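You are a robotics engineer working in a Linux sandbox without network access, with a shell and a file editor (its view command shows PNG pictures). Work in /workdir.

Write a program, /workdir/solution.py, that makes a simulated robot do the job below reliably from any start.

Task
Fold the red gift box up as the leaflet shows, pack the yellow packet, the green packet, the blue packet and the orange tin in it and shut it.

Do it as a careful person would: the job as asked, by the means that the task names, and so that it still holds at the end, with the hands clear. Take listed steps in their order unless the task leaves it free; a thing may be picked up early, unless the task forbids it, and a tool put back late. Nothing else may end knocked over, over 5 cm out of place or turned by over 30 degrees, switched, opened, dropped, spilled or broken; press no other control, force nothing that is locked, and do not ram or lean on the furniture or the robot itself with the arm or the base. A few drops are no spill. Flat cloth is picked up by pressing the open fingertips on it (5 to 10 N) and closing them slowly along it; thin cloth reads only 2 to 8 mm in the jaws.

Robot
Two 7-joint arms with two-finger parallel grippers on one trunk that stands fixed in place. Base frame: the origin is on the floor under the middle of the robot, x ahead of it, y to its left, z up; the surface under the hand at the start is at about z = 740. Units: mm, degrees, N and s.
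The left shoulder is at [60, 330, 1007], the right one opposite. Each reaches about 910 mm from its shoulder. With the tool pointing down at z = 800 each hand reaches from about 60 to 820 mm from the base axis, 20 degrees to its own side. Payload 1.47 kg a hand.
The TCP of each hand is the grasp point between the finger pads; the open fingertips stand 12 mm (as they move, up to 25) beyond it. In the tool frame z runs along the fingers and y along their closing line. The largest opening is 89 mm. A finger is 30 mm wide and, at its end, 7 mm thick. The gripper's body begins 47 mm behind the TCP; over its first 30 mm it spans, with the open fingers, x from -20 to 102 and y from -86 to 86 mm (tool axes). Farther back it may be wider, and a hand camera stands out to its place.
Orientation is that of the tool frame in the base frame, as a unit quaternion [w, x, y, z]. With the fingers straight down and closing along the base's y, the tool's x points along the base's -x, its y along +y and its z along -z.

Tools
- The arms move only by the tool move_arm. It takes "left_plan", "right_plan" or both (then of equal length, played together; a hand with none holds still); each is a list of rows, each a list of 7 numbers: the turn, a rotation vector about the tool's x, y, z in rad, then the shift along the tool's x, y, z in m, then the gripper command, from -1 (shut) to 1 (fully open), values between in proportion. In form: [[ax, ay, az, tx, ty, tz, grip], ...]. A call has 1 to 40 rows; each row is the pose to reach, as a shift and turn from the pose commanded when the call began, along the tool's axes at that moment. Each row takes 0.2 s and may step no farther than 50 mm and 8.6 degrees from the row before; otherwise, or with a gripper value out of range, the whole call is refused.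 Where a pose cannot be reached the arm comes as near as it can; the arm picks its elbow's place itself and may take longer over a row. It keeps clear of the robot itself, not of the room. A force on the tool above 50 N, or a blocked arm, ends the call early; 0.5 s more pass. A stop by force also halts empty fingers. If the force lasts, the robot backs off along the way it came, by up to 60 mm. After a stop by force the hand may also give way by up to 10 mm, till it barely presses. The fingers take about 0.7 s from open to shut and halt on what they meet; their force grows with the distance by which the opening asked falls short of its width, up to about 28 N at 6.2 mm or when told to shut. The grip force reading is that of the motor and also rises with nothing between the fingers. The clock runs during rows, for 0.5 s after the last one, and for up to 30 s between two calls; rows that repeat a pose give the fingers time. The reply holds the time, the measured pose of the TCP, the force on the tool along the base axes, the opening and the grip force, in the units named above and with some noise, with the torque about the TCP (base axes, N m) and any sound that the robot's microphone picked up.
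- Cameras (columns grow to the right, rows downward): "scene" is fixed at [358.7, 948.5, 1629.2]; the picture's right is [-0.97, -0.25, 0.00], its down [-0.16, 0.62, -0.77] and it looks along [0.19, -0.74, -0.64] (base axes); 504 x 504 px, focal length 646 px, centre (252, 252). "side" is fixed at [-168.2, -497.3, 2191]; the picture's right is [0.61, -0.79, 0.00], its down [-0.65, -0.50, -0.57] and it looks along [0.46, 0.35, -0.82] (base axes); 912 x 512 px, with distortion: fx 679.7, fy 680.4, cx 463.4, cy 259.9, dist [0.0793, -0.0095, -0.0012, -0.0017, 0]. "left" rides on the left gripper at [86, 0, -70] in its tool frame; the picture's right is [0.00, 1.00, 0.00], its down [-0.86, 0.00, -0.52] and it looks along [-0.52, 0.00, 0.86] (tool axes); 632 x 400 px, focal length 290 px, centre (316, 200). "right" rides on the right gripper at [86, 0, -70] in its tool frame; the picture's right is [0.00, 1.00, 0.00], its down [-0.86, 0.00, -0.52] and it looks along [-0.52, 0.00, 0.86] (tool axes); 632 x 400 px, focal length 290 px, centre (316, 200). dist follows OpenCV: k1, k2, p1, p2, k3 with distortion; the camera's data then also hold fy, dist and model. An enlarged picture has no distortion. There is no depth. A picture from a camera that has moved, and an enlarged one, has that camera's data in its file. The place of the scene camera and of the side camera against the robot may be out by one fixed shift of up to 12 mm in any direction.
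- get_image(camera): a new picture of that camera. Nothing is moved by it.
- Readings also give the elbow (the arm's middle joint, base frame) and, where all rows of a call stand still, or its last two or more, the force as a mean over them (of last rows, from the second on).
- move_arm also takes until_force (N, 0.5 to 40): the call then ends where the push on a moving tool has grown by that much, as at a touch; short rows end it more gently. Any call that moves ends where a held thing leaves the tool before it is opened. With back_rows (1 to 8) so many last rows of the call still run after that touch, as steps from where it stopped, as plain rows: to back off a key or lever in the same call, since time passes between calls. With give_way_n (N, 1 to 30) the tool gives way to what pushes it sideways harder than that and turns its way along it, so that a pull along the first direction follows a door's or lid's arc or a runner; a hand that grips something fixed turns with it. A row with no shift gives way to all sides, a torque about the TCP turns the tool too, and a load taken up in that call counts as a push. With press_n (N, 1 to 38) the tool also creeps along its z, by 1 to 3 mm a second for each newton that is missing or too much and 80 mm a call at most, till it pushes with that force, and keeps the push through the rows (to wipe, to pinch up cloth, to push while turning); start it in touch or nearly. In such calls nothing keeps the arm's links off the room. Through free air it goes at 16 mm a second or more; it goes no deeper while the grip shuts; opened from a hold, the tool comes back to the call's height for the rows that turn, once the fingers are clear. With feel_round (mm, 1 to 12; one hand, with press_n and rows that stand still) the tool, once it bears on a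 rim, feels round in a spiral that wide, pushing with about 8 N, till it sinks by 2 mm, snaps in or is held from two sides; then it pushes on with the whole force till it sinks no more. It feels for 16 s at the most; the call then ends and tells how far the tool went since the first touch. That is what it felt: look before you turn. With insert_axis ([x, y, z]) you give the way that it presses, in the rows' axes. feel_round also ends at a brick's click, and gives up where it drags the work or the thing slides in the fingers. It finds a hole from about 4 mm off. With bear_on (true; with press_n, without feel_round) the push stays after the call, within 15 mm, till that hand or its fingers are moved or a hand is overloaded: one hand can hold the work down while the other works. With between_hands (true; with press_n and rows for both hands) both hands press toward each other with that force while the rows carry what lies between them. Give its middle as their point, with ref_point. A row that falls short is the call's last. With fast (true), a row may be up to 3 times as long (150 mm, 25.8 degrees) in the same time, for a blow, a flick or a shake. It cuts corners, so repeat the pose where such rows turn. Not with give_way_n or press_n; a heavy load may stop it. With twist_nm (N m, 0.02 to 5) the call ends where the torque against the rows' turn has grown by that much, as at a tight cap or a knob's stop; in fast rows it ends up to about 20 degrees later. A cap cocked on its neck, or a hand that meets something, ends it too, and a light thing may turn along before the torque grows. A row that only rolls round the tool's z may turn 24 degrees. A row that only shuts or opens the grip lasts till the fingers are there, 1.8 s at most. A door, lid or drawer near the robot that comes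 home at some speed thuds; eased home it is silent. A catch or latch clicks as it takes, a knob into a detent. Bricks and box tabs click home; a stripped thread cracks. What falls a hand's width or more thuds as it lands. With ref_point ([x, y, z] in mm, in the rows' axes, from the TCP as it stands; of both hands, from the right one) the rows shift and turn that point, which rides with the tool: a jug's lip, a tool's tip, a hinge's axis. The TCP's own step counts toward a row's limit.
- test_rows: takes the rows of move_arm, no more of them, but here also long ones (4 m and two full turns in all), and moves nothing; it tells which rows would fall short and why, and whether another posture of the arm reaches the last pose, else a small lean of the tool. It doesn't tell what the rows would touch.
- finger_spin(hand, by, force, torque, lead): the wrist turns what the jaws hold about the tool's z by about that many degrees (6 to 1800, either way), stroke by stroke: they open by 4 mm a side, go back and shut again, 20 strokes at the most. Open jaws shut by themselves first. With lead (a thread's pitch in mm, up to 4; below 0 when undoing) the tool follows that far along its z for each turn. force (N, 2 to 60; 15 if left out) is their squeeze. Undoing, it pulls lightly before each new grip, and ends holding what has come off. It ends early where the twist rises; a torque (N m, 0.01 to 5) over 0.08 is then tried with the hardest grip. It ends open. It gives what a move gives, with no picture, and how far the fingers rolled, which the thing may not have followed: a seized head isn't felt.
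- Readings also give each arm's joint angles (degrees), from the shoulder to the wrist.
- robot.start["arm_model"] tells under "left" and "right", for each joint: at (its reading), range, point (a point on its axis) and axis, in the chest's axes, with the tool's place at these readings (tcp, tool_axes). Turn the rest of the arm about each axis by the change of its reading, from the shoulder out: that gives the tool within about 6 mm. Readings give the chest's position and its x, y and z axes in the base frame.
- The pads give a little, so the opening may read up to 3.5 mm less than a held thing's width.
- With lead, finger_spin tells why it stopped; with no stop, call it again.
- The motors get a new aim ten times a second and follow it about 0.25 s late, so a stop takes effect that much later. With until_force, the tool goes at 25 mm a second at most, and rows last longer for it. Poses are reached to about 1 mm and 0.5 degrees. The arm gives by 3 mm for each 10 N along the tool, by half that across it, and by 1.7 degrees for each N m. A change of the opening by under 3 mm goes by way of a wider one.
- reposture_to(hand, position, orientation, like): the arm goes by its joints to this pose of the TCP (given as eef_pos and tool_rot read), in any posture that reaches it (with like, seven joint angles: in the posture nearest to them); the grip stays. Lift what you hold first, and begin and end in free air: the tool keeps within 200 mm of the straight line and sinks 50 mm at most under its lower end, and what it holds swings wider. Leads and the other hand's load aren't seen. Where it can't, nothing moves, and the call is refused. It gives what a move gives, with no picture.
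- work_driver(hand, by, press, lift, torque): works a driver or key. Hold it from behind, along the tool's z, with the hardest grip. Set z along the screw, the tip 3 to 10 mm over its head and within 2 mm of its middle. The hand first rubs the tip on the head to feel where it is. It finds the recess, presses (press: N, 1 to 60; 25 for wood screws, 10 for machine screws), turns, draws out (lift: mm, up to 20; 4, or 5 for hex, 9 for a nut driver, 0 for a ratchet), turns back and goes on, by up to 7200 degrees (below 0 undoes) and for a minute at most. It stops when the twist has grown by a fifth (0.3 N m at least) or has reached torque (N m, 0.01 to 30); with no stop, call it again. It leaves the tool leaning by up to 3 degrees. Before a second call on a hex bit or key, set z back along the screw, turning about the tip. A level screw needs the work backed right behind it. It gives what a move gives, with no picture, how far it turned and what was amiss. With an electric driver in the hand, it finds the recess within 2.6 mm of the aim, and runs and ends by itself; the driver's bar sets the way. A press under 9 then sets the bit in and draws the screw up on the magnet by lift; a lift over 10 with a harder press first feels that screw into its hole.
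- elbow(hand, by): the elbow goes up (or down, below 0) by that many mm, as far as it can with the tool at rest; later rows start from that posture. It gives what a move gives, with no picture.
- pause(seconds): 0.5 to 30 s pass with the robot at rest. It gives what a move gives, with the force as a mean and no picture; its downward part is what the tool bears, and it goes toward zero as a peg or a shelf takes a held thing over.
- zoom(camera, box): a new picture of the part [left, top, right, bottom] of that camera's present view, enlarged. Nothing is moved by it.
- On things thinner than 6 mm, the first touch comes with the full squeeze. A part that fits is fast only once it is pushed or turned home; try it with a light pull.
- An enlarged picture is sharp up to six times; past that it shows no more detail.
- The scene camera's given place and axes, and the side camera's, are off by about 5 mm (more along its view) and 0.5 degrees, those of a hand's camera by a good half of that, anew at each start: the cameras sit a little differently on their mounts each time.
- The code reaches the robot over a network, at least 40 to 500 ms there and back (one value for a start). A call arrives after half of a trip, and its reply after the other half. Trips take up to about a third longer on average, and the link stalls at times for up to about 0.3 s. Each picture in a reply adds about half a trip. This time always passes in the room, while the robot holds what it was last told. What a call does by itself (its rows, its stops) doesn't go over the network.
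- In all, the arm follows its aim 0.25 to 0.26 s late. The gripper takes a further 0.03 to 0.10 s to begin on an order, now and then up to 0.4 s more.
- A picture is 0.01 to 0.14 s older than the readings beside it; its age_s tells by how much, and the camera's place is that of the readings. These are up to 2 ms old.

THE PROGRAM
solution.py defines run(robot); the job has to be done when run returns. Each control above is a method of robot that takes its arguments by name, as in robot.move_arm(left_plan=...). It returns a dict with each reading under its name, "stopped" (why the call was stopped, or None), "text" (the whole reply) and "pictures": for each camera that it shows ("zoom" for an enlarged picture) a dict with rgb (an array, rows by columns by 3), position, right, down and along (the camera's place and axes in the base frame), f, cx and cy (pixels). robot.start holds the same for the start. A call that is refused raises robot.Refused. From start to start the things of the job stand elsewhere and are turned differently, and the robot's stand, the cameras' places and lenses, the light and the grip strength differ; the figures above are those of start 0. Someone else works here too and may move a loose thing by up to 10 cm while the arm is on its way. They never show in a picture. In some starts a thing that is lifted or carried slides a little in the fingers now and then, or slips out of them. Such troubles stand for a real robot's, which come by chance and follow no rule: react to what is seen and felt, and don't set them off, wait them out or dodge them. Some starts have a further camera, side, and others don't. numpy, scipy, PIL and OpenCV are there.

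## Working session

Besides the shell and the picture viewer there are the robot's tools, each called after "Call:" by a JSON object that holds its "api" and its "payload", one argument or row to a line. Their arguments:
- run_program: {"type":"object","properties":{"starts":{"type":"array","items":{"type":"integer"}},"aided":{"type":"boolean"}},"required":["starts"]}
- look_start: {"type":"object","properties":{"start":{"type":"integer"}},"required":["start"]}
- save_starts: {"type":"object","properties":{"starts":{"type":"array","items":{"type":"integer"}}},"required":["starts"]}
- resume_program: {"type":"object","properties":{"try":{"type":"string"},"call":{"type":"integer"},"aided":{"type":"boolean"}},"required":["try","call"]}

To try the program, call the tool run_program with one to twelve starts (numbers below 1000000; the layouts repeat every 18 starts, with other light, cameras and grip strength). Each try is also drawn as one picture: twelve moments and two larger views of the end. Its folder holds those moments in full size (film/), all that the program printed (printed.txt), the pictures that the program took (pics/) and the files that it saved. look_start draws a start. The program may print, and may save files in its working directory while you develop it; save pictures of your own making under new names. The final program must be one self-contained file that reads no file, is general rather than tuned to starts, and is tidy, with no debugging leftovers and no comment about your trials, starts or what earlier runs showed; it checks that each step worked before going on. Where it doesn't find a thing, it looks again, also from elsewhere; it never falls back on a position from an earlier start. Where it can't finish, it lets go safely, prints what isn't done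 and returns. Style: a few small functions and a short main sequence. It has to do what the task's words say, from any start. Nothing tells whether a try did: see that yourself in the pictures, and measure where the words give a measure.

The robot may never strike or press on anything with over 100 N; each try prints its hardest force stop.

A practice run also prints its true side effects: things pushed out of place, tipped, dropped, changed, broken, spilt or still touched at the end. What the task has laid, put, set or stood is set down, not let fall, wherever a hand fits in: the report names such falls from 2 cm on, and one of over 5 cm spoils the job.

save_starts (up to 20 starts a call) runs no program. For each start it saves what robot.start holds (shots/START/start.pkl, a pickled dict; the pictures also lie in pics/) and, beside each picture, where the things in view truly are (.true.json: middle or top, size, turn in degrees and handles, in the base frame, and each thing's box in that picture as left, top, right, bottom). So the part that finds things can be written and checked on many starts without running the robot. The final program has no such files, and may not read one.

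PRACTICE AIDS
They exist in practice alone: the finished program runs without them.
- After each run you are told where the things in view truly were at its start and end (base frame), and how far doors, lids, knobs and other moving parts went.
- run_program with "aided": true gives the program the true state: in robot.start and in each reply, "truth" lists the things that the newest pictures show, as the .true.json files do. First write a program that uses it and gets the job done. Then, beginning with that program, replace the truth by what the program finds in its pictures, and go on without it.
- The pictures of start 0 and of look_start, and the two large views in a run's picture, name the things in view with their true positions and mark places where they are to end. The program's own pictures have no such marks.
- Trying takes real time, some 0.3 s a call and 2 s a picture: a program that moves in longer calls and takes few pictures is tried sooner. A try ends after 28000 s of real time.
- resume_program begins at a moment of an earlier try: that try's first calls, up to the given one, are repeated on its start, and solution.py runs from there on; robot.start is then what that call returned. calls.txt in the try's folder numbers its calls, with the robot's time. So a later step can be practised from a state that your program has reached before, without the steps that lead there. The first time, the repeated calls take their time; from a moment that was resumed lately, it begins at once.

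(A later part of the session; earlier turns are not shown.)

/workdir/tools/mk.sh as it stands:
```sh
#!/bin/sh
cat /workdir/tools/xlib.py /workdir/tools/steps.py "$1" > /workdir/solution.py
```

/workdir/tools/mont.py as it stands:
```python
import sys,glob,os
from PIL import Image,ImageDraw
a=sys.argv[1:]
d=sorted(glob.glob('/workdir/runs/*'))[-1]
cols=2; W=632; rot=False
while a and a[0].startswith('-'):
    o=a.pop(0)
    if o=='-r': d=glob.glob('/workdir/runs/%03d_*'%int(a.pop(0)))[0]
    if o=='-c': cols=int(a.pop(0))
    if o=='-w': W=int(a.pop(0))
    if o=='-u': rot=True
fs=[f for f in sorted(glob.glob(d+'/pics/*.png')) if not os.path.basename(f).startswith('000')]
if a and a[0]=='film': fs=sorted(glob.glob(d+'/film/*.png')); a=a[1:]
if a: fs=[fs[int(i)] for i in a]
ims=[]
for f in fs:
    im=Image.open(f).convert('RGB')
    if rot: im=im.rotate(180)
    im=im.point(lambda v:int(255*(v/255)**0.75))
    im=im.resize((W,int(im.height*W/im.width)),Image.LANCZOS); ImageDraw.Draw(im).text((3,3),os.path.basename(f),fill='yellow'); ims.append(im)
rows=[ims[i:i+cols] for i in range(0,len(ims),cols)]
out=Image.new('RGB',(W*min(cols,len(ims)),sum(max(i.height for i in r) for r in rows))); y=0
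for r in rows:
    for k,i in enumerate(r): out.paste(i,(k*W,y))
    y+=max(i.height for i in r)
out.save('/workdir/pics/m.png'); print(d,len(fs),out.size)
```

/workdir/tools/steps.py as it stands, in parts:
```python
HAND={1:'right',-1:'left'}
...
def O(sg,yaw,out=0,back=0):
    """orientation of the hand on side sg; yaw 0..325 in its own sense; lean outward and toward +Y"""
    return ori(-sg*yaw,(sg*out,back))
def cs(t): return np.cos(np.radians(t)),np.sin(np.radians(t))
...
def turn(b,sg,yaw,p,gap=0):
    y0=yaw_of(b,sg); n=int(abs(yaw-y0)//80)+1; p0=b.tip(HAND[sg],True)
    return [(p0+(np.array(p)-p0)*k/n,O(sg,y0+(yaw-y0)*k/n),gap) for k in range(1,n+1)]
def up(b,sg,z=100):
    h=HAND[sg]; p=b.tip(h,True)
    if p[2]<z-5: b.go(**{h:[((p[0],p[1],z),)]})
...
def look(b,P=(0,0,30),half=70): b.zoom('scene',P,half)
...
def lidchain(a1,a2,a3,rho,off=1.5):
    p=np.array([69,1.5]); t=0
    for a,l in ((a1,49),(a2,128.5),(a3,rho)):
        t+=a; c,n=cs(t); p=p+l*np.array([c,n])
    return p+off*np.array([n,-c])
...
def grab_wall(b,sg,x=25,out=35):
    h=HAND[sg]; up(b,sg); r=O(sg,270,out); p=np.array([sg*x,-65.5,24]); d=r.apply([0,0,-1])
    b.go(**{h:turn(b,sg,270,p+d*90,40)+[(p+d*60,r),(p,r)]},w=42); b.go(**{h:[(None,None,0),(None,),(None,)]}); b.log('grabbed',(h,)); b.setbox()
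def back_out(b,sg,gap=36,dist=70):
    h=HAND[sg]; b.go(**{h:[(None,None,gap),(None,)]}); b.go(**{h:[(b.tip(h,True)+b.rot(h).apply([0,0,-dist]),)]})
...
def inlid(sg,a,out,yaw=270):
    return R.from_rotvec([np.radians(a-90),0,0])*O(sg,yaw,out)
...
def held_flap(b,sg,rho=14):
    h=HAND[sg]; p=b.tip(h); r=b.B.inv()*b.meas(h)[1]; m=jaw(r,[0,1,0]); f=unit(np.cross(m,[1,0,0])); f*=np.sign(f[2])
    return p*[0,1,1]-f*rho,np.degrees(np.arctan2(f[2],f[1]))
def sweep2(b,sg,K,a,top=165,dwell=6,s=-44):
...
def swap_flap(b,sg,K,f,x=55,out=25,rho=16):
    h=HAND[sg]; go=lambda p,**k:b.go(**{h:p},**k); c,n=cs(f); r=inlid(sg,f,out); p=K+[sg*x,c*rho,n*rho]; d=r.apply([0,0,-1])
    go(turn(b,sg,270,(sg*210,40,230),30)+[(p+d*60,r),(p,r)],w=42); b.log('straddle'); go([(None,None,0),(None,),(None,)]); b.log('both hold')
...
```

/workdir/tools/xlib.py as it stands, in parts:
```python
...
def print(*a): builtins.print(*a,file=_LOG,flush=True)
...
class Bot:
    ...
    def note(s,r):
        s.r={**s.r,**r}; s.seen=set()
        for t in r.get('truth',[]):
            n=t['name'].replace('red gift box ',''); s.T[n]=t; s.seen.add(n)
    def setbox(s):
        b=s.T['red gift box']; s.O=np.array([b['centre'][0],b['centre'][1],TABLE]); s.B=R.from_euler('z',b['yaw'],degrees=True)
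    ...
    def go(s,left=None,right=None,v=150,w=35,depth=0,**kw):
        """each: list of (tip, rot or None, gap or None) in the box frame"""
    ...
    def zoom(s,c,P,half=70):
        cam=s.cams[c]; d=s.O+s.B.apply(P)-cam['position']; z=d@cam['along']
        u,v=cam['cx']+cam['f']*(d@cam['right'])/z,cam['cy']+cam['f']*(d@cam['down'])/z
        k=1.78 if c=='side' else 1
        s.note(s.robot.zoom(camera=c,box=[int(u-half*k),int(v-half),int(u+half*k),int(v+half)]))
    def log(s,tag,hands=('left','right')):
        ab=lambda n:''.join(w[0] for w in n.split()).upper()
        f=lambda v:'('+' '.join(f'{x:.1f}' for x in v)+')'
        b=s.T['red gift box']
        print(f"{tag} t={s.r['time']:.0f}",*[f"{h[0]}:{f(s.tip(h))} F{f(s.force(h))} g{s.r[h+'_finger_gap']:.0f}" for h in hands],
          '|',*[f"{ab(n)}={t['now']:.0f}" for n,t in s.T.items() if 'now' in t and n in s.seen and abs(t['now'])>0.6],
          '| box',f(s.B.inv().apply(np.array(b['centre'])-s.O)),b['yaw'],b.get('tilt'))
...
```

```bash
cd /workdir; tools/lg | cut -c1-200 | sed 's/ WT=7[45]//; s/ IW=10[456]//'; python3 tools/mont.py -c 3 -w 450 2 4 5
```

```text
/workdir/runs/045_start0
start t=385 l:(-10.4 180.9 125.1) F(0.6 0.8 1.6) g3 r:(24.6 -66.0 22.1) F(-0.4 0.1 0.5) g10 | LF=106 WT=76 L=28 | box (0.0 0.0 2.0) -90.0 0
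125 t=387 l:(-9.2 200.3 104.3) F(0.2 -1.8 -1.8) g3 r:(25.6 -64.3 22.3) F(0.3 2.3 -0.1) g10 | LF=124 WT=76 L=17 BW=21 | box (1.0 2.0 2.0) -90.0 0
   ! left hand out of reach, approached as far as the arm can: row 2 (row 2: the arm would meet the other arm; short by 8.0 mm and 3.0 degrees) / the left wrist leant on something, up to 42 N / stoppe
143 t=388 l:(-8.5 204.9 98.9) F(-0.4 -1.7 0.3) g3 r:(25.2 -63.2 21.8) F(0.5 1.1 0.4) g10 | LF=130 WT=78 IW=102 L=13 BW=22 | box (1.0 3.0 2.0) -90.0 0
[-124.5, -51.2, 151.4, 131.9, 29.6, -63.0, 109.3] [228.4, 134.2, 1155.3]
up t=398 l:(-10.5 97.9 178.0) F(1.3 0.1 -1.0) g3 r:(24.8 -63.3 22.2) F(-1.9 0.1 1.7) g10 | LF=77 WT=78 IW=102 L=27 | box (0.0 3.0 3.0) -90.0 1
rest t=403 l:(-9.4 135.2 165.0) F(-1.2 1.1 0.1) g3 r:(25.5 -63.4 21.8) F(-0.3 0.0 -0.2) g10 | LF=80 WT=78 IW=102 L=25 | box (1.0 2.0 2.0) -90.0 0
[  0.  147.4 158.1] 150.27395302279044
wing 45 t=415 l:(-8.9 132.4 164.2) F(-1.2 -4.3 -0.4) g3 r:(130.7 115.6 129.4) F(1.6 4.6 -0.3) g0 | LF=93 WT=76 L=16 RLW=23 BW=36 | box (-8.0 -29.0 11.0) -96.0 5
wing 90 t=417 l:(-14.4 133.3 162.6) F(-6.7 -2.5 -2.1) g3 r:(111.7 101.4 134.8) F(5.8 3.5 2.0) g0 | LF=91 WT=76 L=18 RLW=64 BW=37 | box (-18.0 -26.0 10.0) -98.0 4
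wing 135 t=418 l:(-15.3 136.1 163.8) F(-5.4 1.8 -0.7) g3 r:(84.3 104.8 132.0) F(4.4 -1.8 1.6) g0 | LF=84 WT=76 L=24 RLW=140 BW=42 | box (-14.0 -8.0 6.0) -97.0 3
wing 165 t=419 l:(-14.7 136.8 164.2) F(-3.3 2.5 -0.2) g3 r:(68.2 117.2 126.0) F(2.6 -2.8 2.2) g0 | LF=80 WT=76 L=30 RLW=167 BW=41 | box (-8.0 4.0 3.0) -92.0 1
top t=419 l:(-14.7 136.8 164.2) F(-3.3 2.5 -0.2) g3 r:(68.2 117.2 126.0) F(2.6 -2.8 2.2) g0 | LF=80 WT=76 L=30 RLW=167 BW=41 | box (-8.0 4.0 3.0) -92.0 1
wing done t=428 l:(-9.5 135.0 165.2) F(-0.7 0.7 0.5) g3 r:(150.1 110.1 129.0) F(-1.3 0.0 1.4) g0 | LF=80 WT=76 L=29 RLW=100 BW=42 | box (-3.0 1.0 4.0) -93.0 1
straddle t=437 l:(-9.5 134.9 165.1) F(0.3 0.5 0.9) g3 r:(54.0 135.0 166.4) F(-0.2 -0.8 -0.1) g30 | LF=81 WT=76 L=27 RLW=100 BW=42 | box (-2.0 -1.0 4.0) -93.0 2
both hold t=439 l:(-9.7 135.0 165.8) F(-0.7 0.1 3.4) g3 r:(55.8 135.0 166.2) F(0.7 1.2 -0.4) g3 | LF=81 WT=76 L=27 RLW=100 BW=42 | box (-1.0 -1.0 5.0) -93.0 2
left off t=442 l:(-13.9 81.9 195.1) F(-0.2 -0.1 0.3) g30 r:(55.4 135.0 166.7) F(-0.0 -0.4 -0.3) g3 | LF=81 WT=76 L=26 RLW=100 BW=43 | box (-2.0 0.0 5.0) -93.0 2
   ! left hand out of reach, approached as far as the arm can: row 19 (row 19: joint 6, 7 at its end (1 is at the shoulder); short by 3.0 mm and 2.0 degree
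   ! left hand out of reach, approached as far as the arm can: row 1 (row 1: joint 6, 7 at its end (1 is at the shoulder); short by 5.0 mm and 5.0 degrees)
wing 45 t=448 l:(-140.4 126.4 174.2) F(0.4 0.2 0.1) g0 r:(55.6 134.9 166.7) F(0.8 0.6 0.8) g3 | LF=81 WT=76 L=26 RLW=100 BW=44 | box (-2.0 1.0 4.0) -93.0 2
   ! left hand out of reach, approached as far as the arm can: row 1 (row 1: joint 6, 7 at its end (1 is at the shoulder); short by 3.0 mm and 5.0 degrees)
wing 90 t=448 l:(-140.1 124.8 173.2) F(0.1 -0.3 0.0) g0 r:(55.5 135.0 166.7) F(0.5 0.1 -0.8) g3 | LF=81 WT=76 L=25 RLW=100 BW=44 | box (-2.0 1.0 4.0) -93.0 2
   ! left hand out of reach, approached as far as the arm can: row 1 (row 1: joint 6, 7 at its end (1 is at the shoulder); short by 4.0 mm and 5.0 degrees)
wing 135 t=449 l:(-138.0 122.9 171.2) F(-0.5 -0.6 -0.5) g0 r:(55.4 135.0 166.7) F(0.5 0.7 0.1) g3 | LF=81 WT=76 L=25 RLW=100 BW=44 | box (-2.0 1.0 4.0) -93.0 2
   ! left hand out of reach, approached as far as the arm can: row 1 (row 1: joint 6, 7 at its end (1 is at the shoulder); short by 5.0 mm and 5.0 degrees)
wing 165 t=450 l:(-136.4 121.9 169.7) F(0.6 -0.2 -0.7) g0 r:(55.4 134.9 166.7) F(-0.4 -0.6 0.6) g3 | LF=81 WT=76 L=25 RLW=100 BW=44 | box (-2.0 1.0 4.0) -93.0 2
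top t=450 l:(-136.4 121.9 169.7) F(0.6 -0.2 -0.7) g0 r:(55.4 134.9 166.7) F(-0.4 -0.6 0.6) g3 | LF=81 WT=76 L=25 RLW=100 BW=44 | box (-2.0 1.0 4.0) -93.0 2
   ! left hand out of reach, approached as far as the arm can: row 1 (row 1: joint 6, 7 at its end (1 is at the shoulder); short by 4.0 mm and 5.0 degrees)
wing done t=458 l:(-134.4 120.3 167.4) F(-0.3 -0.4 -0.1) g0 r:(55.4 134.9 166.7) F(0.7 -0.2 0.5) g3 | LF=81 WT=76 L=25 RLW=100 BW=44 | box (-2.0 1.0 4.0) -93.0 2
end t=463 l:(-209.2 58.2 199.4) F(0.6 0.6 -0.6) g0 r:(201.9 -22.2 228.0) F(0.1 -0.4 1.0) g30 | LF=77 WT=76 L=22 RLW=100 | box (-4.0 2.0 1.0) -92.0 0
190 463.6 s zoom
19:46:55
/workdir/runs/045_start0 3 (1350, 450)
```

View /workdir/pics/m.png

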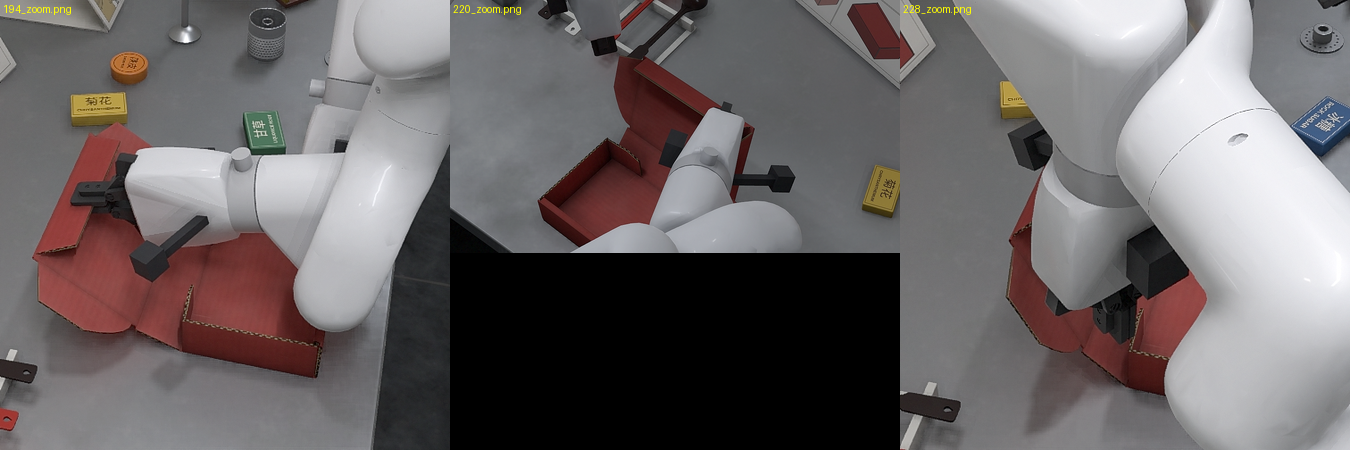

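```bash
cd /workdir
cat > exp/e14.py <<'E'
def run(robot):
    b=Bot(robot); b.log('start'); J=lambda:print('   J',b.r['left_joint angles'],b.r['left_elbow'])
    def G(a1,a2,a3,gap=0,rho=14,pull=0):
        y,z=lidchain(a1,a2,a3,rho,0); c,n=cs(a1+a2*.72); return ((-10,y+pull*c,z+pull*n),O(-1,270,0,90-a1-a2-a3),gap)
    J(); b.go(left=[G(14,16,115),G(2,12,130),G(0,6,145)],v=100); b.log('145'); J(); b.note(b.robot.pause(seconds=7))
    b.go(left=[G(10,12,115),G(30,12,92),G(50,12,80,pull=2),G(68,12,70,pull=3)],v=100); b.log('up'); J(); b.note(b.robot.pause(seconds=5)); b.go(left=[G(48,22,78)],v=100); b.log('rest'); J()
    back_out(b,1); K,f=held_flap(b,-1); print(K,f); sweep2(b,1,K,70,158,s=-41); swap_flap(b,1,K,f); back_out(b,-1,30,60); b.log('left off'); J()
    sweep2(b,-1,K,70,158,s=-41); J(); b.go(left=[((-210,60,200),)]); back_out(b,1,30,50); b.go(right=[((200,-20,230),)]); look(b,(0,100,80),110); b.log('end')
E
tools/mk.sh exp/e14.py
```

```text
(no output)
```

Call:
{"api": "resume_program", "payload": {
  "try": "036_start0",
  "call": 154,
  "aided": true
}}

```text
start 0: the program ran to its end; ended at 473 s after 34 calls; force stops 0; side effects: none; picture: runs/046_start0/film.png
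truly, at the start (base frame, mm): red gift box middle [554.0, 146.0, 741.0], turned -91.0 degrees; yellow packet middle [700.0, -90.0, 749.0], turned -161.0 degrees; red gift box inside top [556.0, 146.0, 743.0], turned -91.0 degrees; green packet middle [490.0, -92.0, 749.0], turned -72.0 degrees; blue packet middle [393.0, -120.0, 749.0], turned 62.0 degrees; orange tin middle [686.0, -182.0, 749.0], turned 95.0 degrees; herb basket middle [519.0, -275.0, 767.0], turned 90.0 degrees; spreader disc middle [414.0, -280.0, 748.0], turned 90.0 degrees; red gift box right front ear middle [457.0, 21.0, 741.0], turned to -0.0 degrees (shut 90.0, open 0.0); riser stem middle [634.0, -285.0, 822.0], turned 90.0 degrees; red gift box right side middle [552.0, 20.0, 741.0], turned to 0.0 degrees (shut 90.0, open 0.0); red gift box left front ear middle [461.0, 273.0, 741.0], turned to -0.0 degrees (shut 90.0, open 0.0); red gift box wall top middle [433.0, 148.0, 741.0], turned to -0.0 degrees (shut 90.0, open 0.0); red gift box front wall middle [460.0, 147.0, 741.0], turned to -0.0 degrees (shut 90.0, open 0.0); red gift box inner wall middle [405.0, 148.0, 741.0], turned to -0.0 degrees (shut 90.0, open 0.0); red tea plaque middle [384.0, -390.0, 766.0], turned -90.0 degrees
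truly, at the end (base frame, mm): red gift box middle [393.0, 129.0, 741.0], turned -83.0 degrees; yellow packet middle [700.0, -90.0, 749.0], turned -161.0 degrees; red gift box inside top [395.0, 129.0, 743.0], turned -83.0 degrees; green packet middle [490.0, -92.0, 749.0], turned -72.0 degrees; blue packet middle [393.0, -120.0, 749.0], turned 62.0 degrees; orange tin middle [686.0, -182.0, 749.0], turned 95.0 degrees; red gift box left lid wing middle [552.0, 266.0, 785.0], turned to 1.4 degrees (shut 90.0, open 0.0); red gift box right side middle [406.0, 28.0, 766.0], turned to 88.6 degrees (shut 90.0, open 0.0); red gift box right back ear middle [469.0, 64.0, 767.0], turned to 87.4 degrees (shut 90.0, open 0.0); red gift box left back ear middle [451.0, 212.0, 767.0], turned to 86.0 degrees (shut 90.0, open 0.0); red gift box right lid wing middle [570.0, 56.0, 801.0], turned to 94.7 degrees (shut 90.0, open 0.0); red gift box wall top middle [328.0, 121.0, 792.0], turned to 73.5 degrees (shut 90.0, open 0.0); red gift box lid flap middle [612.0, 157.0, 835.0], turned to 81.0 degrees (shut 90.0, open 0.0); red gift box left side middle [380.0, 230.0, 766.0], turned to 88.6 degrees (shut 90.0, open 0.0); red gift box inner wall middle [331.0, 121.0, 768.0], turned to 105.4 degrees (shut 90.0, open 0.0); red gift box front wall middle [324.0, 120.0, 766.0], turned to 89.7 degrees (shut 90.0, open 0.0)
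truly, parts that move: red gift box right front ear turns from 90 (shut) to 0 (open) degrees: -0 at the start, -0 to 90 on the way, 89.6 at the end; red gift box right side turns from 90 (shut) to 0 (open) degrees: 0 at the start, 0 to 88.7 on the way, 88.6 at the end; red gift box left front ear turns from 90 (shut) to 0 (open) degrees: -0 at the start, -0 to -0 on the way, -0 at the end; red gift box wall top turns from 90 (shut) to 0 (open) degrees: -0 at the start, -0 to 75.7 on the way, 73.5 at the end; red gift box front wall turns from 90 (shut) to 0 (open) degrees: -0 at the start, -0 to 90.5 on the way, 89.7 at the end; red gift box inner wall turns from 90 (shut) to 0 (open) degrees: -0 at the start, -0 to 105.4 on the way, 105.4 at the end; red gift box lid flap turns from 90 (shut) to 0 (open) degrees: 106 at the start, 66.6 to 144.1 on the way, 81 at the end; red gift box lid turns from 90 (shut) to 0 (open) degrees: 27.9 at the start, 7 to 32.7 on the way, 18.8 at the end
```

```bash
cd /workdir; tools/lg | cut -c1-200 | sed 's/ WT=7[456]//; s/ IW=10[456]//'
```

```text
/workdir/runs/046_start0
start t=385 l:(-10.4 180.9 125.1) F(0.6 0.8 1.6) g3 r:(24.6 -66.0 22.1) F(-0.4 0.1 0.5) g10 | LF=106 L=28 | box (0.0 0.0 2.0) -90.0 0
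   J [-92.1, -60.3, 110.0, 143.7, -2.9, -44.2, 153.7] [118.6, 69.9, 1135.6]
145 t=388 l:(-9.4 233.4 22.6) F(0.8 -4.1 -0.5) g3 r:(24.9 -63.2 22.8) F(-0.3 4.6 -0.4) g10 | LF=144 L=7 BW=-2 | box (1.0 3.0 3.0) -90.0 0
   J [-120.5, -57.9, 140.0, 126.1, 12.4, -43.2, 127.1] [227.6, 115.8, 1128.6]
up t=399 l:(-10.4 97.1 185.9) F(0.4 -0.0 -4.8) g3 r:(24.2 -65.6 23.1) F(-0.8 0.8 4.1) g10 | LF=67 L=25 | box (0.0 1.0 6.0) -90.0 2
   J [-59.8, -30.5, 92.6, 158.3, 19.3, -27.8, 115.8] [28.8, 175.3, 1256.9]
rest t=406 l:(-9.9 134.6 168.8) F(0.6 -0.0 -2.2) g3 r:(24.9 -66.1 22.0) F(-0.4 0.5 0.6) g10 | LF=78 L=25 | box (0.0 0.0 4.0) -90.0 2
   J [-77.8, -29.9, 104.9, 151.5, 13.5, -28.6, 117.9] [73.6, 167.0, 1255.8]
[  0.  146.2 161.5] 148.0619176375987
wing 45 t=418 l:(-11.0 132.0 167.7) F(-2.5 -4.0 0.0) g3 r:(130.8 112.4 132.4) F(2.5 4.9 -0.8) g0 | LF=100 L=16 RLW=22 BW=15 | box (-11.0 -50.0 22.0) -94.0 15
wing 90 t=420 l:(-14.8 132.6 166.8) F(-5.8 -3.9 -1.0) g3 r:(109.8 98.2 137.7) F(5.9 4.4 0.5) g0 | LF=99 L=18 RLW=70 BW=16 | box (-18.0 -48.0 21.0) -95.0 14
wing 135 t=421 l:(-15.1 134.6 167.8) F(-4.1 0.6 -2.3) g3 r:(82.8 100.9 135.3) F(4.3 -2.0 1.1) g0 | LF=89 L=25 RLW=138 BW=26 | box (-12.0 -28.0 14.0) -94.0 8
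wing 158 t=422 l:(-17.0 135.9 168.3) F(-4.2 3.9 -1.5) g3 r:(72.1 110.8 130.0) F(5.0 -3.3 1.3) g0 | LF=78 L=33 RLW=157 BW=36 | box (-10.0 -2.0 7.0) -93.0 3
top t=422 l:(-17.0 135.9 168.3) F(-4.2 3.9 -1.5) g3 r:(72.1 110.8 130.0) F(5.0 -3.3 1.3) g0 | LF=78 L=33 RLW=158 BW=36 | box (-10.0 -2.0 7.0) -93.0 3
wing done t=431 l:(-11.2 134.5 168.8) F(0.7 0.1 -0.3) g3 r:(149.2 106.4 132.1) F(0.4 -0.1 -0.6) g0 | LF=81 L=30 RLW=95 BW=35 | box (-5.0 -10.0 9.0) -94.0 4
straddle t=439 l:(-10.9 134.5 168.9) F(-0.2 0.0 0.9) g3 r:(57.0 131.7 169.1) F(-0.3 -0.5 -0.3) g30 | LF=83 L=28 RLW=95 BW=32 | box (-5.0 -16.0 11.0) -94.0 5
both hold t=442 l:(-11.3 134.6 168.8) F(-0.2 -0.4 -0.2) g3 r:(56.8 132.2 170.4) F(1.0 0.1 0.3) g3 | LF=84 L=28 RLW=95 BW=32 | box (-4.0 -16.0 11.0) -94.0 5
left off t=445 l:(-9.5 81.9 200.1) F(-0.6 -0.3 0.0) g30 r:(56.1 132.7 169.9) F(0.1 0.8 0.1) g3 | LF=86 L=27 RLW=95 BW=30 | box (-5.0 -20.0 12.0) -94.0 6
   J [-46.3, -29.7, 80.7, 159.9, 22.5, -21.9, 111.4] [-1.3, 195.9, 1265.7]
wing 45 t=454 l:(-129.4 111.7 132.0) F(-2.8 3.0 -1.0) g0 r:(55.7 130.3 169.8) F(2.2 -3.0 0.8) g3 | LF=95 L=20 LLW=13 RLW=95 BW=20 | box (9.0 -49.0 20.0) -85.0 13
wing 90 t=456 l:(-106.3 97.3 138.5) F(-3.5 1.9 -1.7) g0 r:(57.6 132.0 171.2) F(2.8 -2.3 1.7) g3 | LF=100 L=16 LLW=10 RLW=95 BW=16 | box (17.0 -60.0 30.0) -80.0 17
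wing 135 t=457 l:(-79.8 103.0 137.3) F(-3.0 2.4 0.8) g0 r:(57.1 131.9 169.3) F(3.4 -2.2 -0.1) g3 | LF=99 L=18 LLW=2 RLW=95 BW=17 | box (23.0 -61.0 30.0) -77.0 16
wing 158 t=458 l:(-72.7 113.4 133.0) F(-7.0 -1.0 2.3) g0 r:(62.7 135.5 168.1) F(8.2 1.0 -1.2) g3 | LF=97 L=20 LLW=2 RLW=95 BW=18 | box (25.0 -54.0 27.0) -79.0 14
top t=458 l:(-72.7 113.4 133.0) F(-7.0 -1.0 2.3) g0 r:(62.7 135.5 168.1) F(8.2 1.0 -1.2) g3 | LF=97 L=20 LLW=2 RLW=95 BW=18 | box (25.0 -54.0 27.0) -79.0 14
wing done t=467 l:(-151.2 105.8 133.5) F(-0.6 -0.5 0.1) g0 r:(56.1 132.5 170.0) F(0.2 0.4 0.4) g3 | LF=96 L=21 LLW=1 RLW=95 BW=20 | box (18.0 -55.0 29.0) -78.0 14
   J [-32.6, 31.2, 20.1, 96.8, 29.5, 83.1, -105.6] [229.0, 419.7, 1230.1]
end t=473 l:(-209.6 60.6 202.7) F(-1.1 0.0 -0.7) g0 r:(201.5 -21.2 230.6) F(-0.3 1.1 0.1) g30 | LF=81 LLW=1 RLW=95 | box (23.0 -50.0 1.0) -83.0 0
188 473.0 s zoom
19:51:59
```

```bash
cd /workdir
cat >> tools/steps.py <<'E'
def ease_flap(b,sg,x=20,to=69):
    h=HAND[sg]; go=lambda p,**k:b.go(**{h:p},**k); r=inlid(sg,140,8); d=r.apply([0,0,-1]); f=np.array([0,*cs(140)])
    def Kc(a1,a2): return np.array([sg*x,*lidchain(a1,a2,0,0,0)])
    p=Kc(40,22)+28*np.array([0,*cs(166)])-12*f
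    go(turn(b,sg,270,(sg*150,40,230),38)+[(p+d*60,r),(p,r)],w=42); b.log('straddle')
    go([(Kc(42,22)+16*f,r,0),(None,),(None,)],v=30); b.log('pinched')
    go([(Kc(140-to-22,22)+16*f,r)],v=50); b.log('eased'); b.note(b.robot.pause(seconds=4)); b.log('dwelt')
    go([(Kc(40,22)+16*f,r)],v=50); back_out(b,sg,38,50); b.log('released')
def horn(sg,lean,depth,x=45):
    r=O(sg,0,0,-lean); c,n=cs(lean); piv=np.array([sg*x,-70.5,52]) if lean>14 else np.array([sg*x,-60.8,54.4]); k=-2.5 if lean>14 else -12.5
    return (piv+k*np.array([0,c,n])-Z*depth,r,0)
def close2(b,sg,x=50):
    h=HAND[sg]; o=HAND[-sg]; go=lambda p,**k:b.go(**{h:p},**k); og=lambda p,**k:b.go(**{o:p},**k); r=O(sg,270,15)
    up(b,-sg); og(turn(b,-sg,0,(-sg*45,-90,110))+[horn(-sg,28,-10)],w=42); og([horn(-sg,28,10)],v=15,until_force=3); b.log('touch',(o,)); og([horn(-sg,28,8),(None,)],v=20); b.log('ridge',(o,))
    def P(a,bw=90,d=105,off=8):
        y,z=lidchain(bw,a-bw,0,0,0); c,n=cs(a); return (np.array([sg*x,y,z])+np.array([0,c,n])*(d-128.5)+np.array([0,n,-c])*(off+1),r,0)
    def T(bw,l,dy=15):
        y,z=lidchain(bw,l,0,0,0); return ((sg*x,y+dy,z-22),r,0)
    go(turn(b,sg,270,(sg*x,205,200))+[((sg*x,205,125),r)]); b.log('behind')
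    go([T(39,22),T(50,27),T(62,30),P(105,75,off=11),P(118,88,off=8),P(130,off=7),P(140,off=6),P(148,off=6)],v=60); look(b,(0,-60,70),40); b.log('148')
    for lean in (20,12,3): og([horn(-sg,lean,8),(None,)],w=15); b.log(f'lean {lean}')
    for a in (154,160,167):
        go([P(a,off=5),(None,)],v=20); b.log(str(a))
    look(b,(0,-60,70),40); og([horn(-sg,3,-10),horn(-sg,20,-40)],v=40); b.log('holder gone')
    for a in (174,180,184):
        go([P(a,off=4),(None,)],v=20); b.log(str(a))
    b.note(b.robot.pause(seconds=3)); up(b,sg,120); b.log('shut')
E
cat > exp/e15.py <<'E'
def run(robot):
    b=Bot(robot); b.log('start'); grab_wall(b,-1); ease_flap(b,1); b.go(right=[((170,0,200),)]); back_out(b,-1); b.go(left=[((-170,0,200),)]); look(b,(0,100,80),110); b.log('eased'); b.setbox()
    close2(b,-1); b.go(left=[((-250,200,200),)],right=[((200,0,200),)]); b.note(b.robot.pause(seconds=20)); b.zoom('side',(0,0,40),60); b.log('end')
E
tools/mk.sh exp/e15.py
```

```text
(no output)
```

Call:
{"api": "resume_program", "payload": {
  "try": "039_start0",
  "call": 195,
  "aided": true
}}

```text
start 0: the program ran to its end; ended at 564 s after 38 calls; force stops 0; side effects: gift is still touched; picture: runs/047_start0/film.png
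truly, at the start (base frame, mm): red gift box middle [554.0, 146.0, 741.0], turned -91.0 degrees; yellow packet middle [700.0, -90.0, 749.0], turned -161.0 degrees; red gift box inside top [556.0, 146.0, 743.0], turned -91.0 degrees; green packet middle [490.0, -92.0, 749.0], turned -72.0 degrees; blue packet middle [393.0, -120.0, 749.0], turned 62.0 degrees; orange tin middle [686.0, -182.0, 749.0], turned 95.0 degrees; herb basket middle [519.0, -275.0, 767.0], turned 90.0 degrees; spreader disc middle [414.0, -280.0, 748.0], turned 90.0 degrees; red gift box right front ear middle [457.0, 21.0, 741.0], turned to -0.0 degrees (shut 90.0, open 0.0); riser stem middle [634.0, -285.0, 822.0], turned 90.0 degrees; red gift box right side middle [552.0, 20.0, 741.0], turned to 0.0 degrees (shut 90.0, open 0.0); red gift box left front ear middle [461.0, 273.0, 741.0], turned to -0.0 degrees (shut 90.0, open 0.0); red gift box wall top middle [433.0, 148.0, 741.0], turned to -0.0 degrees (shut 90.0, open 0.0); red gift box front wall middle [460.0, 147.0, 741.0], turned to -0.0 degrees (shut 90.0, open 0.0); red gift box inner wall middle [405.0, 148.0, 741.0], turned to -0.0 degrees (shut 90.0, open 0.0); red tea plaque middle [384.0, -390.0, 766.0], turned -90.0 degrees
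truly, at the end (base frame, mm): red gift box middle [249.0, 44.0, 757.0], turned -51.0 degrees; yellow packet middle [700.0, -90.0, 749.0], turned -161.0 degrees; red gift box inside top [250.0, 45.0, 758.0], turned -51.0 degrees; green packet middle [490.0, -92.0, 749.0], turned -72.0 degrees; blue packet middle [393.0, -120.0, 749.0], turned 62.0 degrees; orange tin middle [686.0, -182.0, 749.0], turned 95.0 degrees; red gift box right lid wing middle [421.0, 78.0, 829.0], turned to 88.1 degrees (shut 90.0, open 0.0); red gift box right side middle [313.0, -24.0, 805.0], turned to 88.5 degrees (shut 90.0, open 0.0); red gift box right back ear middle [349.0, 34.0, 780.0], turned to 87.1 degrees (shut 90.0, open 0.0); red dosing spoon middle [734.0, 388.0, 774.0], turned 0.0 degrees; white dosing spoon middle [734.0, 443.0, 774.0], turned 0.0 degrees; brown dosing spoon middle [734.0, 333.0, 774.0], turned 0.0 degrees; brown dosing spoon middle [734.0, 498.0, 774.0], turned 0.0 degrees; red gift box lid flap middle [389.0, 186.0, 839.0], turned to 104.0 degrees (shut 90.0, open 0.0); red gift box lid middle [371.0, 154.0, 789.0], turned to 20.4 degrees (shut 90.0, open 0.0); red gift box wall top middle [201.0, 26.0, 822.0], turned to 72.6 degrees (shut 90.0, open 0.0)
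truly, parts that move: red gift box right front ear turns from 90 (shut) to 0 (open) degrees: -0 at the start, -0 to -0 on the way, -0 at the end; red gift box right side turns from 90 (shut) to 0 (open) degrees: 0 at the start, 0 to 88.6 on the way, 88.5 at the end; red gift box left front ear turns from 90 (shut) to 0 (open) degrees: -0 at the start, -0 to 89.6 on the way, 89.6 at the end; red gift box wall top turns from 90 (shut) to 0 (open) degrees: -0 at the start, -0 to 74.1 on the way, 72.6 at the end; red gift box front wall turns from 90 (shut) to 0 (open) degrees: -0 at the start, -0 to 89.9 on the way, 89.7 at the end; red gift box inner wall turns from 90 (shut) to 0 (open) degrees: -0 at the start, -0 to 106.3 on the way, 106.2 at the end; red gift box left lid wing turns from 90 (shut) to 0 (open) degrees: 88.2 at the start, 88.1 to 88.2 on the way, 88.1 at the end; red gift box right lid wing turns from 90 (shut) to 0 (open) degrees: 88.2 at the start, 88.1 to 88.2 on the way, 88.1 at the end
```

```bash
cd /workdir; tools/lg | cut -c1-200 | sed 's/ WT=7[456]//; s/ IW=10[456]//; s/ [LR]LW=88//g'; python3 tools/mont.py -c 4 -w 380 2 3 4 5 6
```

```text
/workdir/runs/047_start0
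start t=468 l:(-195.6 42.8 184.2) F(-0.3 -0.1 -0.1) g0 r:(183.0 47.1 218.7) F(-0.2 -0.0 -0.4) g60 | LF=104 L=22 | -91.0 0
grabbed t=477 l:(-25.5 -68.4 22.8) F(0.4 0.2 -0.1) g10 | BW=40 | box (0.1 -3.0 2.0) -91.0 0
   resync right [ 3.1 -0.9  3.2]
straddle t=481 l:(-25.7 -65.1 22.8) F(1.1 0.0 2.1) g10 r:(23.0 148.1 148.8) F(-0.1 0.3 -0.1) g38 | LF=104 L=22 | box (-0.0 1.0 2.0) -91.0 0
pinched t=482 l:(-26.2 -65.1 22.7) F(0.1 -1.1 5.5) g10 r:(18.3 149.9 160.7) F(2.1 0.6 1.0) g3 | LF=79 L=24 | box (-1.0 1.0 2.0) -91.0 0
eased t=483 l:(-26.4 -65.1 22.6) F(-1.2 -0.7 4.0) g10 r:(18.6 132.2 170.7) F(2.6 0.7 2.6) g3 | LF=72 L=26 | box (-1.0 1.0 2.0) -91.0 0
dwelt t=488 l:(-26.6 -65.1 22.5) F(-1.4 -0.4 4.8) g10 r:(18.3 132.0 170.7) F(3.3 1.4 2.1) g3 | LF=72 L=26 | box (-1.0 1.0 2.0) -91.0 0
released t=492 l:(-25.8 -64.9 22.5) F(-0.3 0.5 2.6) g10 r:(26.7 115.9 188.2) F(-0.4 -0.5 -0.1) g38 | LF=84 L=21 | box (-0.0 1.0 2.0) -91.0 0
   resync left [-2.1 -5.1 -1.5]
eased t=500 l:(-170.3 3.4 198.2) F(-0.5 0.6 -0.7) g36 r:(167.0 -1.2 201.0) F(-0.0 0.5 -0.4) g38 | LF=85 WT=73 | -91.0 0
   ! right hand out of reach, approached as far as the arm can: row 37 (row 37: joint 1 at its end (1 is at the shoulder); short by 3.0 mm and 2.0 degrees)
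   ! right hand out of reach, approached as far as the arm can: row 3 (row 3: joint 1 at its end (1 is at the shoulder); short by 4.0 mm and 1.0 degrees)
touch t=510 r:(42.5 -75.8 70.1) F(-0.1 -0.3 0.7) g0 | WT=73 BW=35 | -91.0 0
   ! right hand out of reach, approached as far as the arm can: row 2 (row 2: joint 1 at its end (1 is at the shoulder); short by 4.0 mm and 1.0 degrees)
ridge t=511 r:(43.8 -74.0 66.2) F(0.2 0.6 -0.1) g0 | WT=73 BW=35 | -91.0 0
behind t=514 l:(-49.1 208.8 125.6) F(-1.7 1.1 -0.1) g0 r:(43.6 -74.2 66.1) F(-0.3 -0.5 -0.3) g0 | LF=85 L=21 WT=73 | -91.0 0
148 t=520 l:(-49.2 -13.9 112.8) F(0.1 0.6 1.2) g0 r:(43.8 -74.1 66.1) F(0.7 0.9 0.9) g0 | LF=86 L=25 WT=73 BW=43 | box (54.5 -144.1 1.0) -61.0 0
lean 20 t=521 l:(-49.2 -14.0 112.8) F(0.4 0.0 0.1) g0 r:(47.0 -72.6 43.9) F(-0.0 0.5 -0.6) g0 | LF=86 L=24 WT=73 BW=43 | box (55.5 -145.1 1.0) -61.0 0
lean 12 t=523 l:(-49.2 -13.9 112.8) F(0.9 -0.2 0.8) g0 r:(46.1 -72.8 43.2) F(-0.4 -0.0 0.3) g0 | LF=86 L=24 WT=73 BW=43 | box (55.5 -145.1 1.0) -61.0 0
lean 3 t=524 l:(-49.1 -13.9 112.8) F(-0.8 0.1 1.2) g0 r:(46.2 -73.4 45.5) F(0.4 0.0 0.4) g0 | LF=86 L=24 WT=73 BW=42 | box (55.5 -145.1 1.0) -61.0 1
154 t=526 l:(-48.7 -18.9 102.7) F(-0.5 -0.3 1.0) g0 r:(46.2 -73.5 45.5) F(0.5 0.3 0.5) g0 | LF=86 L=23 WT=73 BW=38 | box (68.8 -159.8 1.0) -59.0 0
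160 t=527 l:(-49.4 -24.9 92.0) F(-0.4 -0.1 -0.4) g0 r:(46.1 -73.5 45.5) F(0.5 0.4 -0.1) g0 | LF=88 L=21 WT=73 BW=34 | box (84.0 -170.6 1.0) -55.0 0
167 t=529 l:(-47.3 -28.8 80.1) F(0.2 -1.1 0.2) g0 r:(46.1 -73.6 45.6) F(-0.4 -0.3 0.4) g0 | LF=93 L=20 WT=73 BW=32 | box (102.0 -172.2 4.0) -50.0 2
holder gone t=531 l:(-47.3 -28.5 80.3) F(0.1 -0.1 0.1) g0 r:(46.5 -72.2 91.8) F(0.5 0.4 -0.1) g0 | LF=93 L=20 WT=73 BW=32 | box (102.0 -172.2 2.0) -50.0 0
174 t=532 l:(-47.6 -32.1 66.6) F(0.1 0.1 1.3) g0 r:(46.0 -72.4 92.3) F(0.2 0.1 0.1) g0 | LF=107 L=21 WT=73 BW=32 | box (110.1 -175.1 5.0) -51.0 5
180 t=534 l:(-48.2 -33.4 55.5) F(0.0 -1.0 0.7) g0 r:(46.0 -72.4 92.3) F(0.3 -0.2 0.1) g0 | LF=106 L=21 WT=73 BW=33 | box (115.2 -180.0 9.0) -52.0 10
184 t=535 l:(-48.3 -33.3 48.5) F(-0.4 -0.3 -0.4) g0 r:(46.0 -72.4 92.3) F(1.2 -1.3 -0.4) g0 | LF=105 L=21 WT=73 BW=34 | box (117.2 -183.0 11.0) -52.0 14
shut t=540 l:(-46.9 -33.9 119.4) F(0.3 -0.6 -0.5) g0 r:(46.0 -72.5 92.3) F(0.6 0.2 -0.1) g0 | LF=104 L=21 WT=73 BW=34 | box (117.2 -183.0 13.0) -52.0 17
end t=564 l:(-249.6 202.8 200.1) F(0.3 0.2 -0.5) g0 r:(199.1 0.7 200.0) F(0.6 0.1 -0.1) g0 | LF=104 L=20 WT=73 | box (115.2 -185.0 17.0) -51.0 22
233 563.9 s zoom
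19:57:43
/workdir/runs/047_start0 5 (1520, 594)
```

View /workdir/pics/m.png

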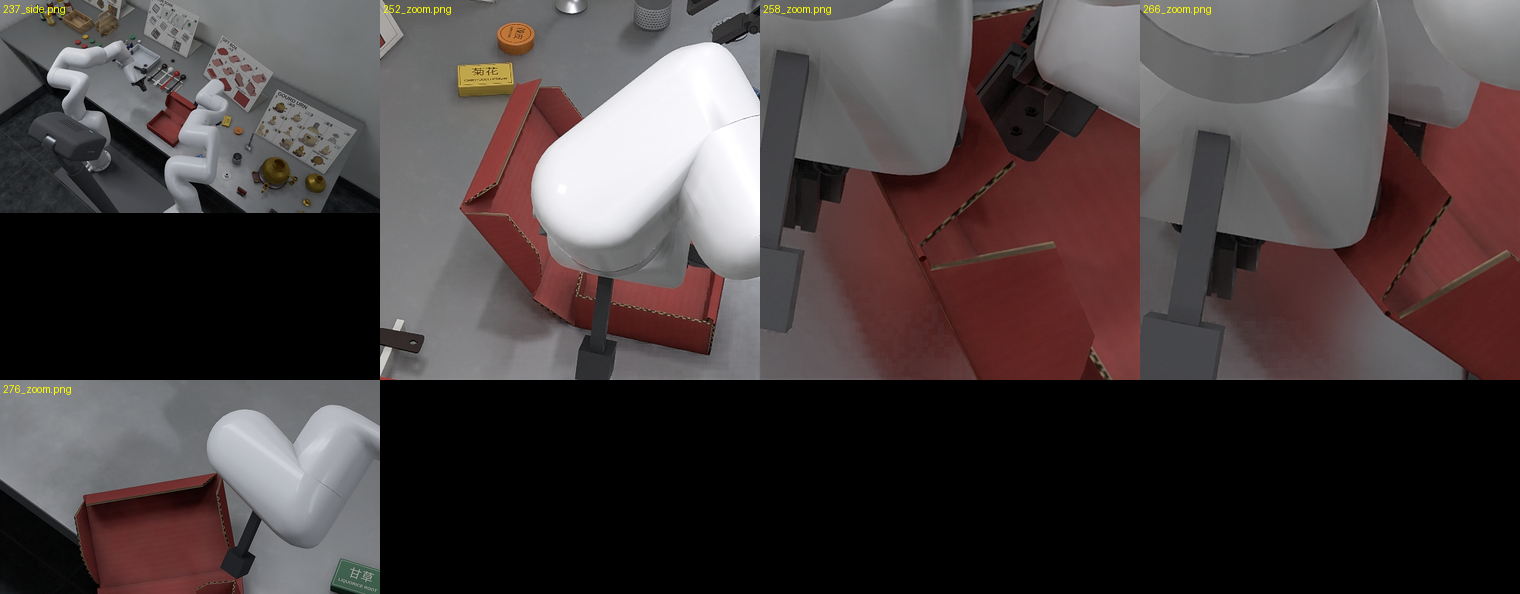

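```bash
cd /workdir; python3 - <<'E'
import pickle,numpy as np
s=pickle.load(open('shots/0/start.pkl','rb'))
print(list(s.keys()))
for h in ('left','right'):
    m=s['arm_model'][h]; print(h,m if not isinstance(m,dict) else {k:v for k,v in m.items() if k!='joints'})
    for j in m.get('joints',[]): print('  ',j)
for i in range(18):
    s=pickle.load(open(f'shots/{i}/start.pkl','rb')); print(i,s['chest position'],s['left_eef_pos'],s['right_eef_pos'],s['left_joint angles'],s['right_joint angles'],list(s['pictures']))
E
```

```text
['stopped', 'text', 'time', 'left_eef_pos', 'left_tool_rot', 'left_force', 'left_torque', 'left_finger_gap', 'left_gripper_force', 'left_joint angles', 'left_elbow', 'right_eef_pos', 'right_tool_rot', 'right_force', 'right_torque', 'right_finger_gap', 'right_gripper_force', 'right_joint angles', 'right_elbow', 'chest position', 'chest axes', 'pictures', 'arm_model']
left {'at': [64.3, -23.26, -40.21, 115.02, -14.87, 83.38, -151.75], 'range': [[-175.0, 175.0], [-116.0, 118.0], [-175.0, 175.0], [-3.0, 181.0], [-175.0, 175.0], [-95.0, 178.0], [-175.0, 175.0]], 'point': [[60.0, 330.0, 0.0], [60.0, 330.0, 0.0], [9.8, 434.3, 269.2], [56.3, 415.8, 285.0], [373.1, 268.3, 319.9], [373.1, 268.3, 319.9], [440.1, 232.3, 222.9]], 'axis': [[0.0, 0.0, -1.0], [0.9011, 0.4336, 0.0], [0.1712, -0.3558, -0.9187], [0.431, 0.8656, -0.2549], [-0.8752, 0.4698, 0.1154], [0.473, 0.8811, 0.0], [0.0001, 0.0, 1.0]], 'slides': [False, False, False, False, False, False, False], 'tcp': [440.1, 232.3, 73.1], 'tool_axes': [[-1.0, -0.0004, 0.0001], [-0.0004, 1.0, 0.0], [-0.0001, 0.0, -1.0]]}
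right {'at': [83.37, -17.41, -50.98, 119.48, -14.13, 72.2, -141.9], 'range': [[-175.0, 175.0], [-116.0, 118.0], [-175.0, 175.0], [-3.0, 181.0], [-175.0, 175.0], [-95.0, 178.0], [-175.0, 175.0]], 'point': [[60.0, -330.0, 0.0], [60.0, -330.0, 0.0], [49.9, -417.1, 279.6], [94.0, -390.5, 289.5], [380.4, -189.9, 256.3], [380.4, -189.9, 256.3], [440.2, -143.0, 159.3]], 'axis': [[0.0, 0.0, 1.0], [-0.9933, 0.1154, 0.0], [-0.0345, -0.2972, 0.9542], [-0.5399, 0.809, 0.2325], [0.7491, 0.5877, -0.3056], [-0.6173, 0.7868, 0.0], [0.0, 0.0, -1.0]], 'slides': [False, False, False, False, False, False, False], 'tcp': [440.2, -143.0, 9.6], 'tool_axes': [[-1.0, -0.0004, 0.0], [-0.0004, 1.0, 0.0], [0.0, 0.0, -1.0]]}
0 [-0.0, 0.1, 1006.7] [440.0, 232.3, 1080.2] [440.0, -142.8, 1016.4] [64.3, -23.3, -40.2, 115.0, -14.9, 83.4, -151.8] [83.4, -17.4, -51.0, 119.5, -14.1, 72.2, -141.9] ['scene', 'right', 'left', 'side']
1 [-0.0, -0.1, 1007.0] [362.5, 287.3, 1081.6] [376.7, -107.2, 1073.3] [62.2, -44.9, -34.9, 127.0, -23.9, 92.1, -145.0] [48.4, -18.2, -11.2, 117.6, -3.5, 80.3, -141.6] ['scene', 'right', 'left', 'side']
2 [0.1, -0.1, 1006.8] [455.0, 84.3, 994.3] [584.8, -313.1, 975.7] [28.3, -1.8, 3.5, 114.4, 0.1, 67.3, -148.2] [116.0, -44.7, -91.0, 100.0, -45.2, 82.2, -147.7] ['scene', 'right', 'left', 'side']
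3 [0.0, 0.1, 1007.0] [441.9, 137.7, 1056.8] [508.5, -269.2, 975.1] [50.2, -10.8, -21.2, 113.0, -4.0, 77.2, -149.8] [88.9, -16.5, -75.3, 119.0, -17.5, 66.3, -158.6] ['scene', 'right', 'left', 'side']
4 [0.0, 0.0, 1007.0] [422.5, 254.8, 1005.4] [386.1, -65.1, 1065.6] [57.7, -27.4, -38.9, 130.5, -17.6, 72.3, -152.4] [37.4, -11.5, 1.5, 113.0, 0.3, 78.5, -141.1] ['scene', 'right', 'left', 'side']
5 [0.1, -0.0, 1007.0] [441.9, 137.8, 1060.2] [407.8, -219.1, 1054.4] [52.0, -11.0, -22.8, 112.4, -4.3, 77.8, -149.5] [78.2, -35.5, -45.4, 123.2, -24.6, 84.0, -138.6] ['scene', 'right', 'left', 'side']
6 [-0.0, -0.0, 1006.9] [414.8, 304.1, 1027.4] [386.0, -66.6, 1067.9] [64.7, -38.3, -46.3, 128.6, -27.0, 81.1, -150.2] [37.9, -11.7, 1.0, 112.8, 0.2, 78.9, -141.2] ['scene', 'right', 'left', 'side']
7 [-0.0, 0.0, 1006.9] [581.0, 284.9, 1000.3] [441.7, -137.8, 1033.5] [119.6, -32.8, -97.3, 98.5, -33.2, 78.8, -151.8] [83.4, -16.5, -50.3, 116.4, -13.1, 74.8, -142.2] ['scene', 'right', 'left', 'side']
8 [-0.1, -0.2, 1007.1] [432.9, 163.7, 1015.8] [416.9, -201.6, 1039.3] [39.4, -13.7, -13.9, 122.8, -3.5, 70.5, -152.9] [80.8, -32.4, -48.1, 123.4, -23.9, 80.4, -138.2] ['scene', 'right', 'left', 'side']
9 [-0.0, 0.1, 1007.0] [435.0, 157.7, 1024.3] [413.1, -208.7, 1079.1] [73.3, -17.8, -42.8, 120.5, -12.6, 73.2, -144.5] [79.4, -32.6, -45.0, 117.9, -22.5, 86.7, -139.4] ['scene', 'right', 'left', 'side']
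10 [0.1, 0.1, 1007.0] [440.8, 140.9, 1009.2] [403.5, -227.1, 1032.3] [40.1, -10.1, -12.7, 120.6, -2.4, 69.3, -151.6] [77.4, -37.8, -46.3, 127.6, -26.7, 81.6, -138.0] ['scene', 'right', 'left', 'side']
11 [-0.1, -0.0, 1006.9] [420.3, 193.7, 1015.1] [533.8, -181.6, 974.2] [38.4, -18.5, -15.5, 127.1, -5.2, 70.9, -154.7] [-56.4, 37.8, 91.3, 107.5, -39.0, 77.0, -134.5] ['scene', 'right', 'left', 'side']
12 [0.2, -0.3, 1007.0] [389.7, 249.4, 1062.3] [458.5, -61.9, 987.2] [75.6, -42.4, -43.0, 125.4, -27.4, 88.5, -138.2] [27.4, 1.3, 6.6, 112.0, -0.2, 66.6, -146.0] ['scene', 'right', 'left', 'side']
13 [0.1, 0.1, 1007.0] [457.2, 72.5, 1030.0] [381.9, -334.0, 1081.6] [27.8, -1.1, 5.2, 107.7, 0.1, 73.3, -147.1] [72.5, -53.0, -43.8, 123.5, -34.0, 98.5, -143.2] ['scene', 'right', 'left', 'side']
14 [0.1, 0.1, 1006.9] [437.2, 152.1, 1043.9] [402.3, -229.4, 1082.8] [40.2, -12.4, -13.4, 117.0, -3.0, 75.1, -152.1] [77.8, -37.2, -43.4, 119.7, -24.7, 89.1, -138.8] ['scene', 'right', 'left', 'side']
15 [0.1, 0.0, 1007.0] [432.5, 164.4, 995.6] [436.7, -153.6, 1059.3] [39.1, -13.2, -13.9, 125.7, -3.4, 67.2, -153.1] [86.1, -21.8, -51.1, 114.3, -17.1, 80.1, -139.9] ['scene', 'right', 'left', 'side']
16 [-0.0, -0.0, 1007.0] [470.2, 253.9, 983.8] [425.8, -181.3, 1024.1] [87.4, -31.3, -65.5, 123.9, -29.7, 72.6, -144.8] [81.7, -27.2, -49.6, 123.3, -21.0, 76.0, -139.3] ['scene', 'right', 'left', 'side']
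17 [-0.1, 0.2, 1007.1] [407.9, 218.9, 1046.8] [434.4, -159.4, 1007.3] [37.3, -23.2, -16.1, 125.5, -6.5, 76.9, -156.1] [83.1, -21.4, -51.4, 122.9, -17.5, 71.6, -140.7] ['scene', 'right', 'left', 'side']
```

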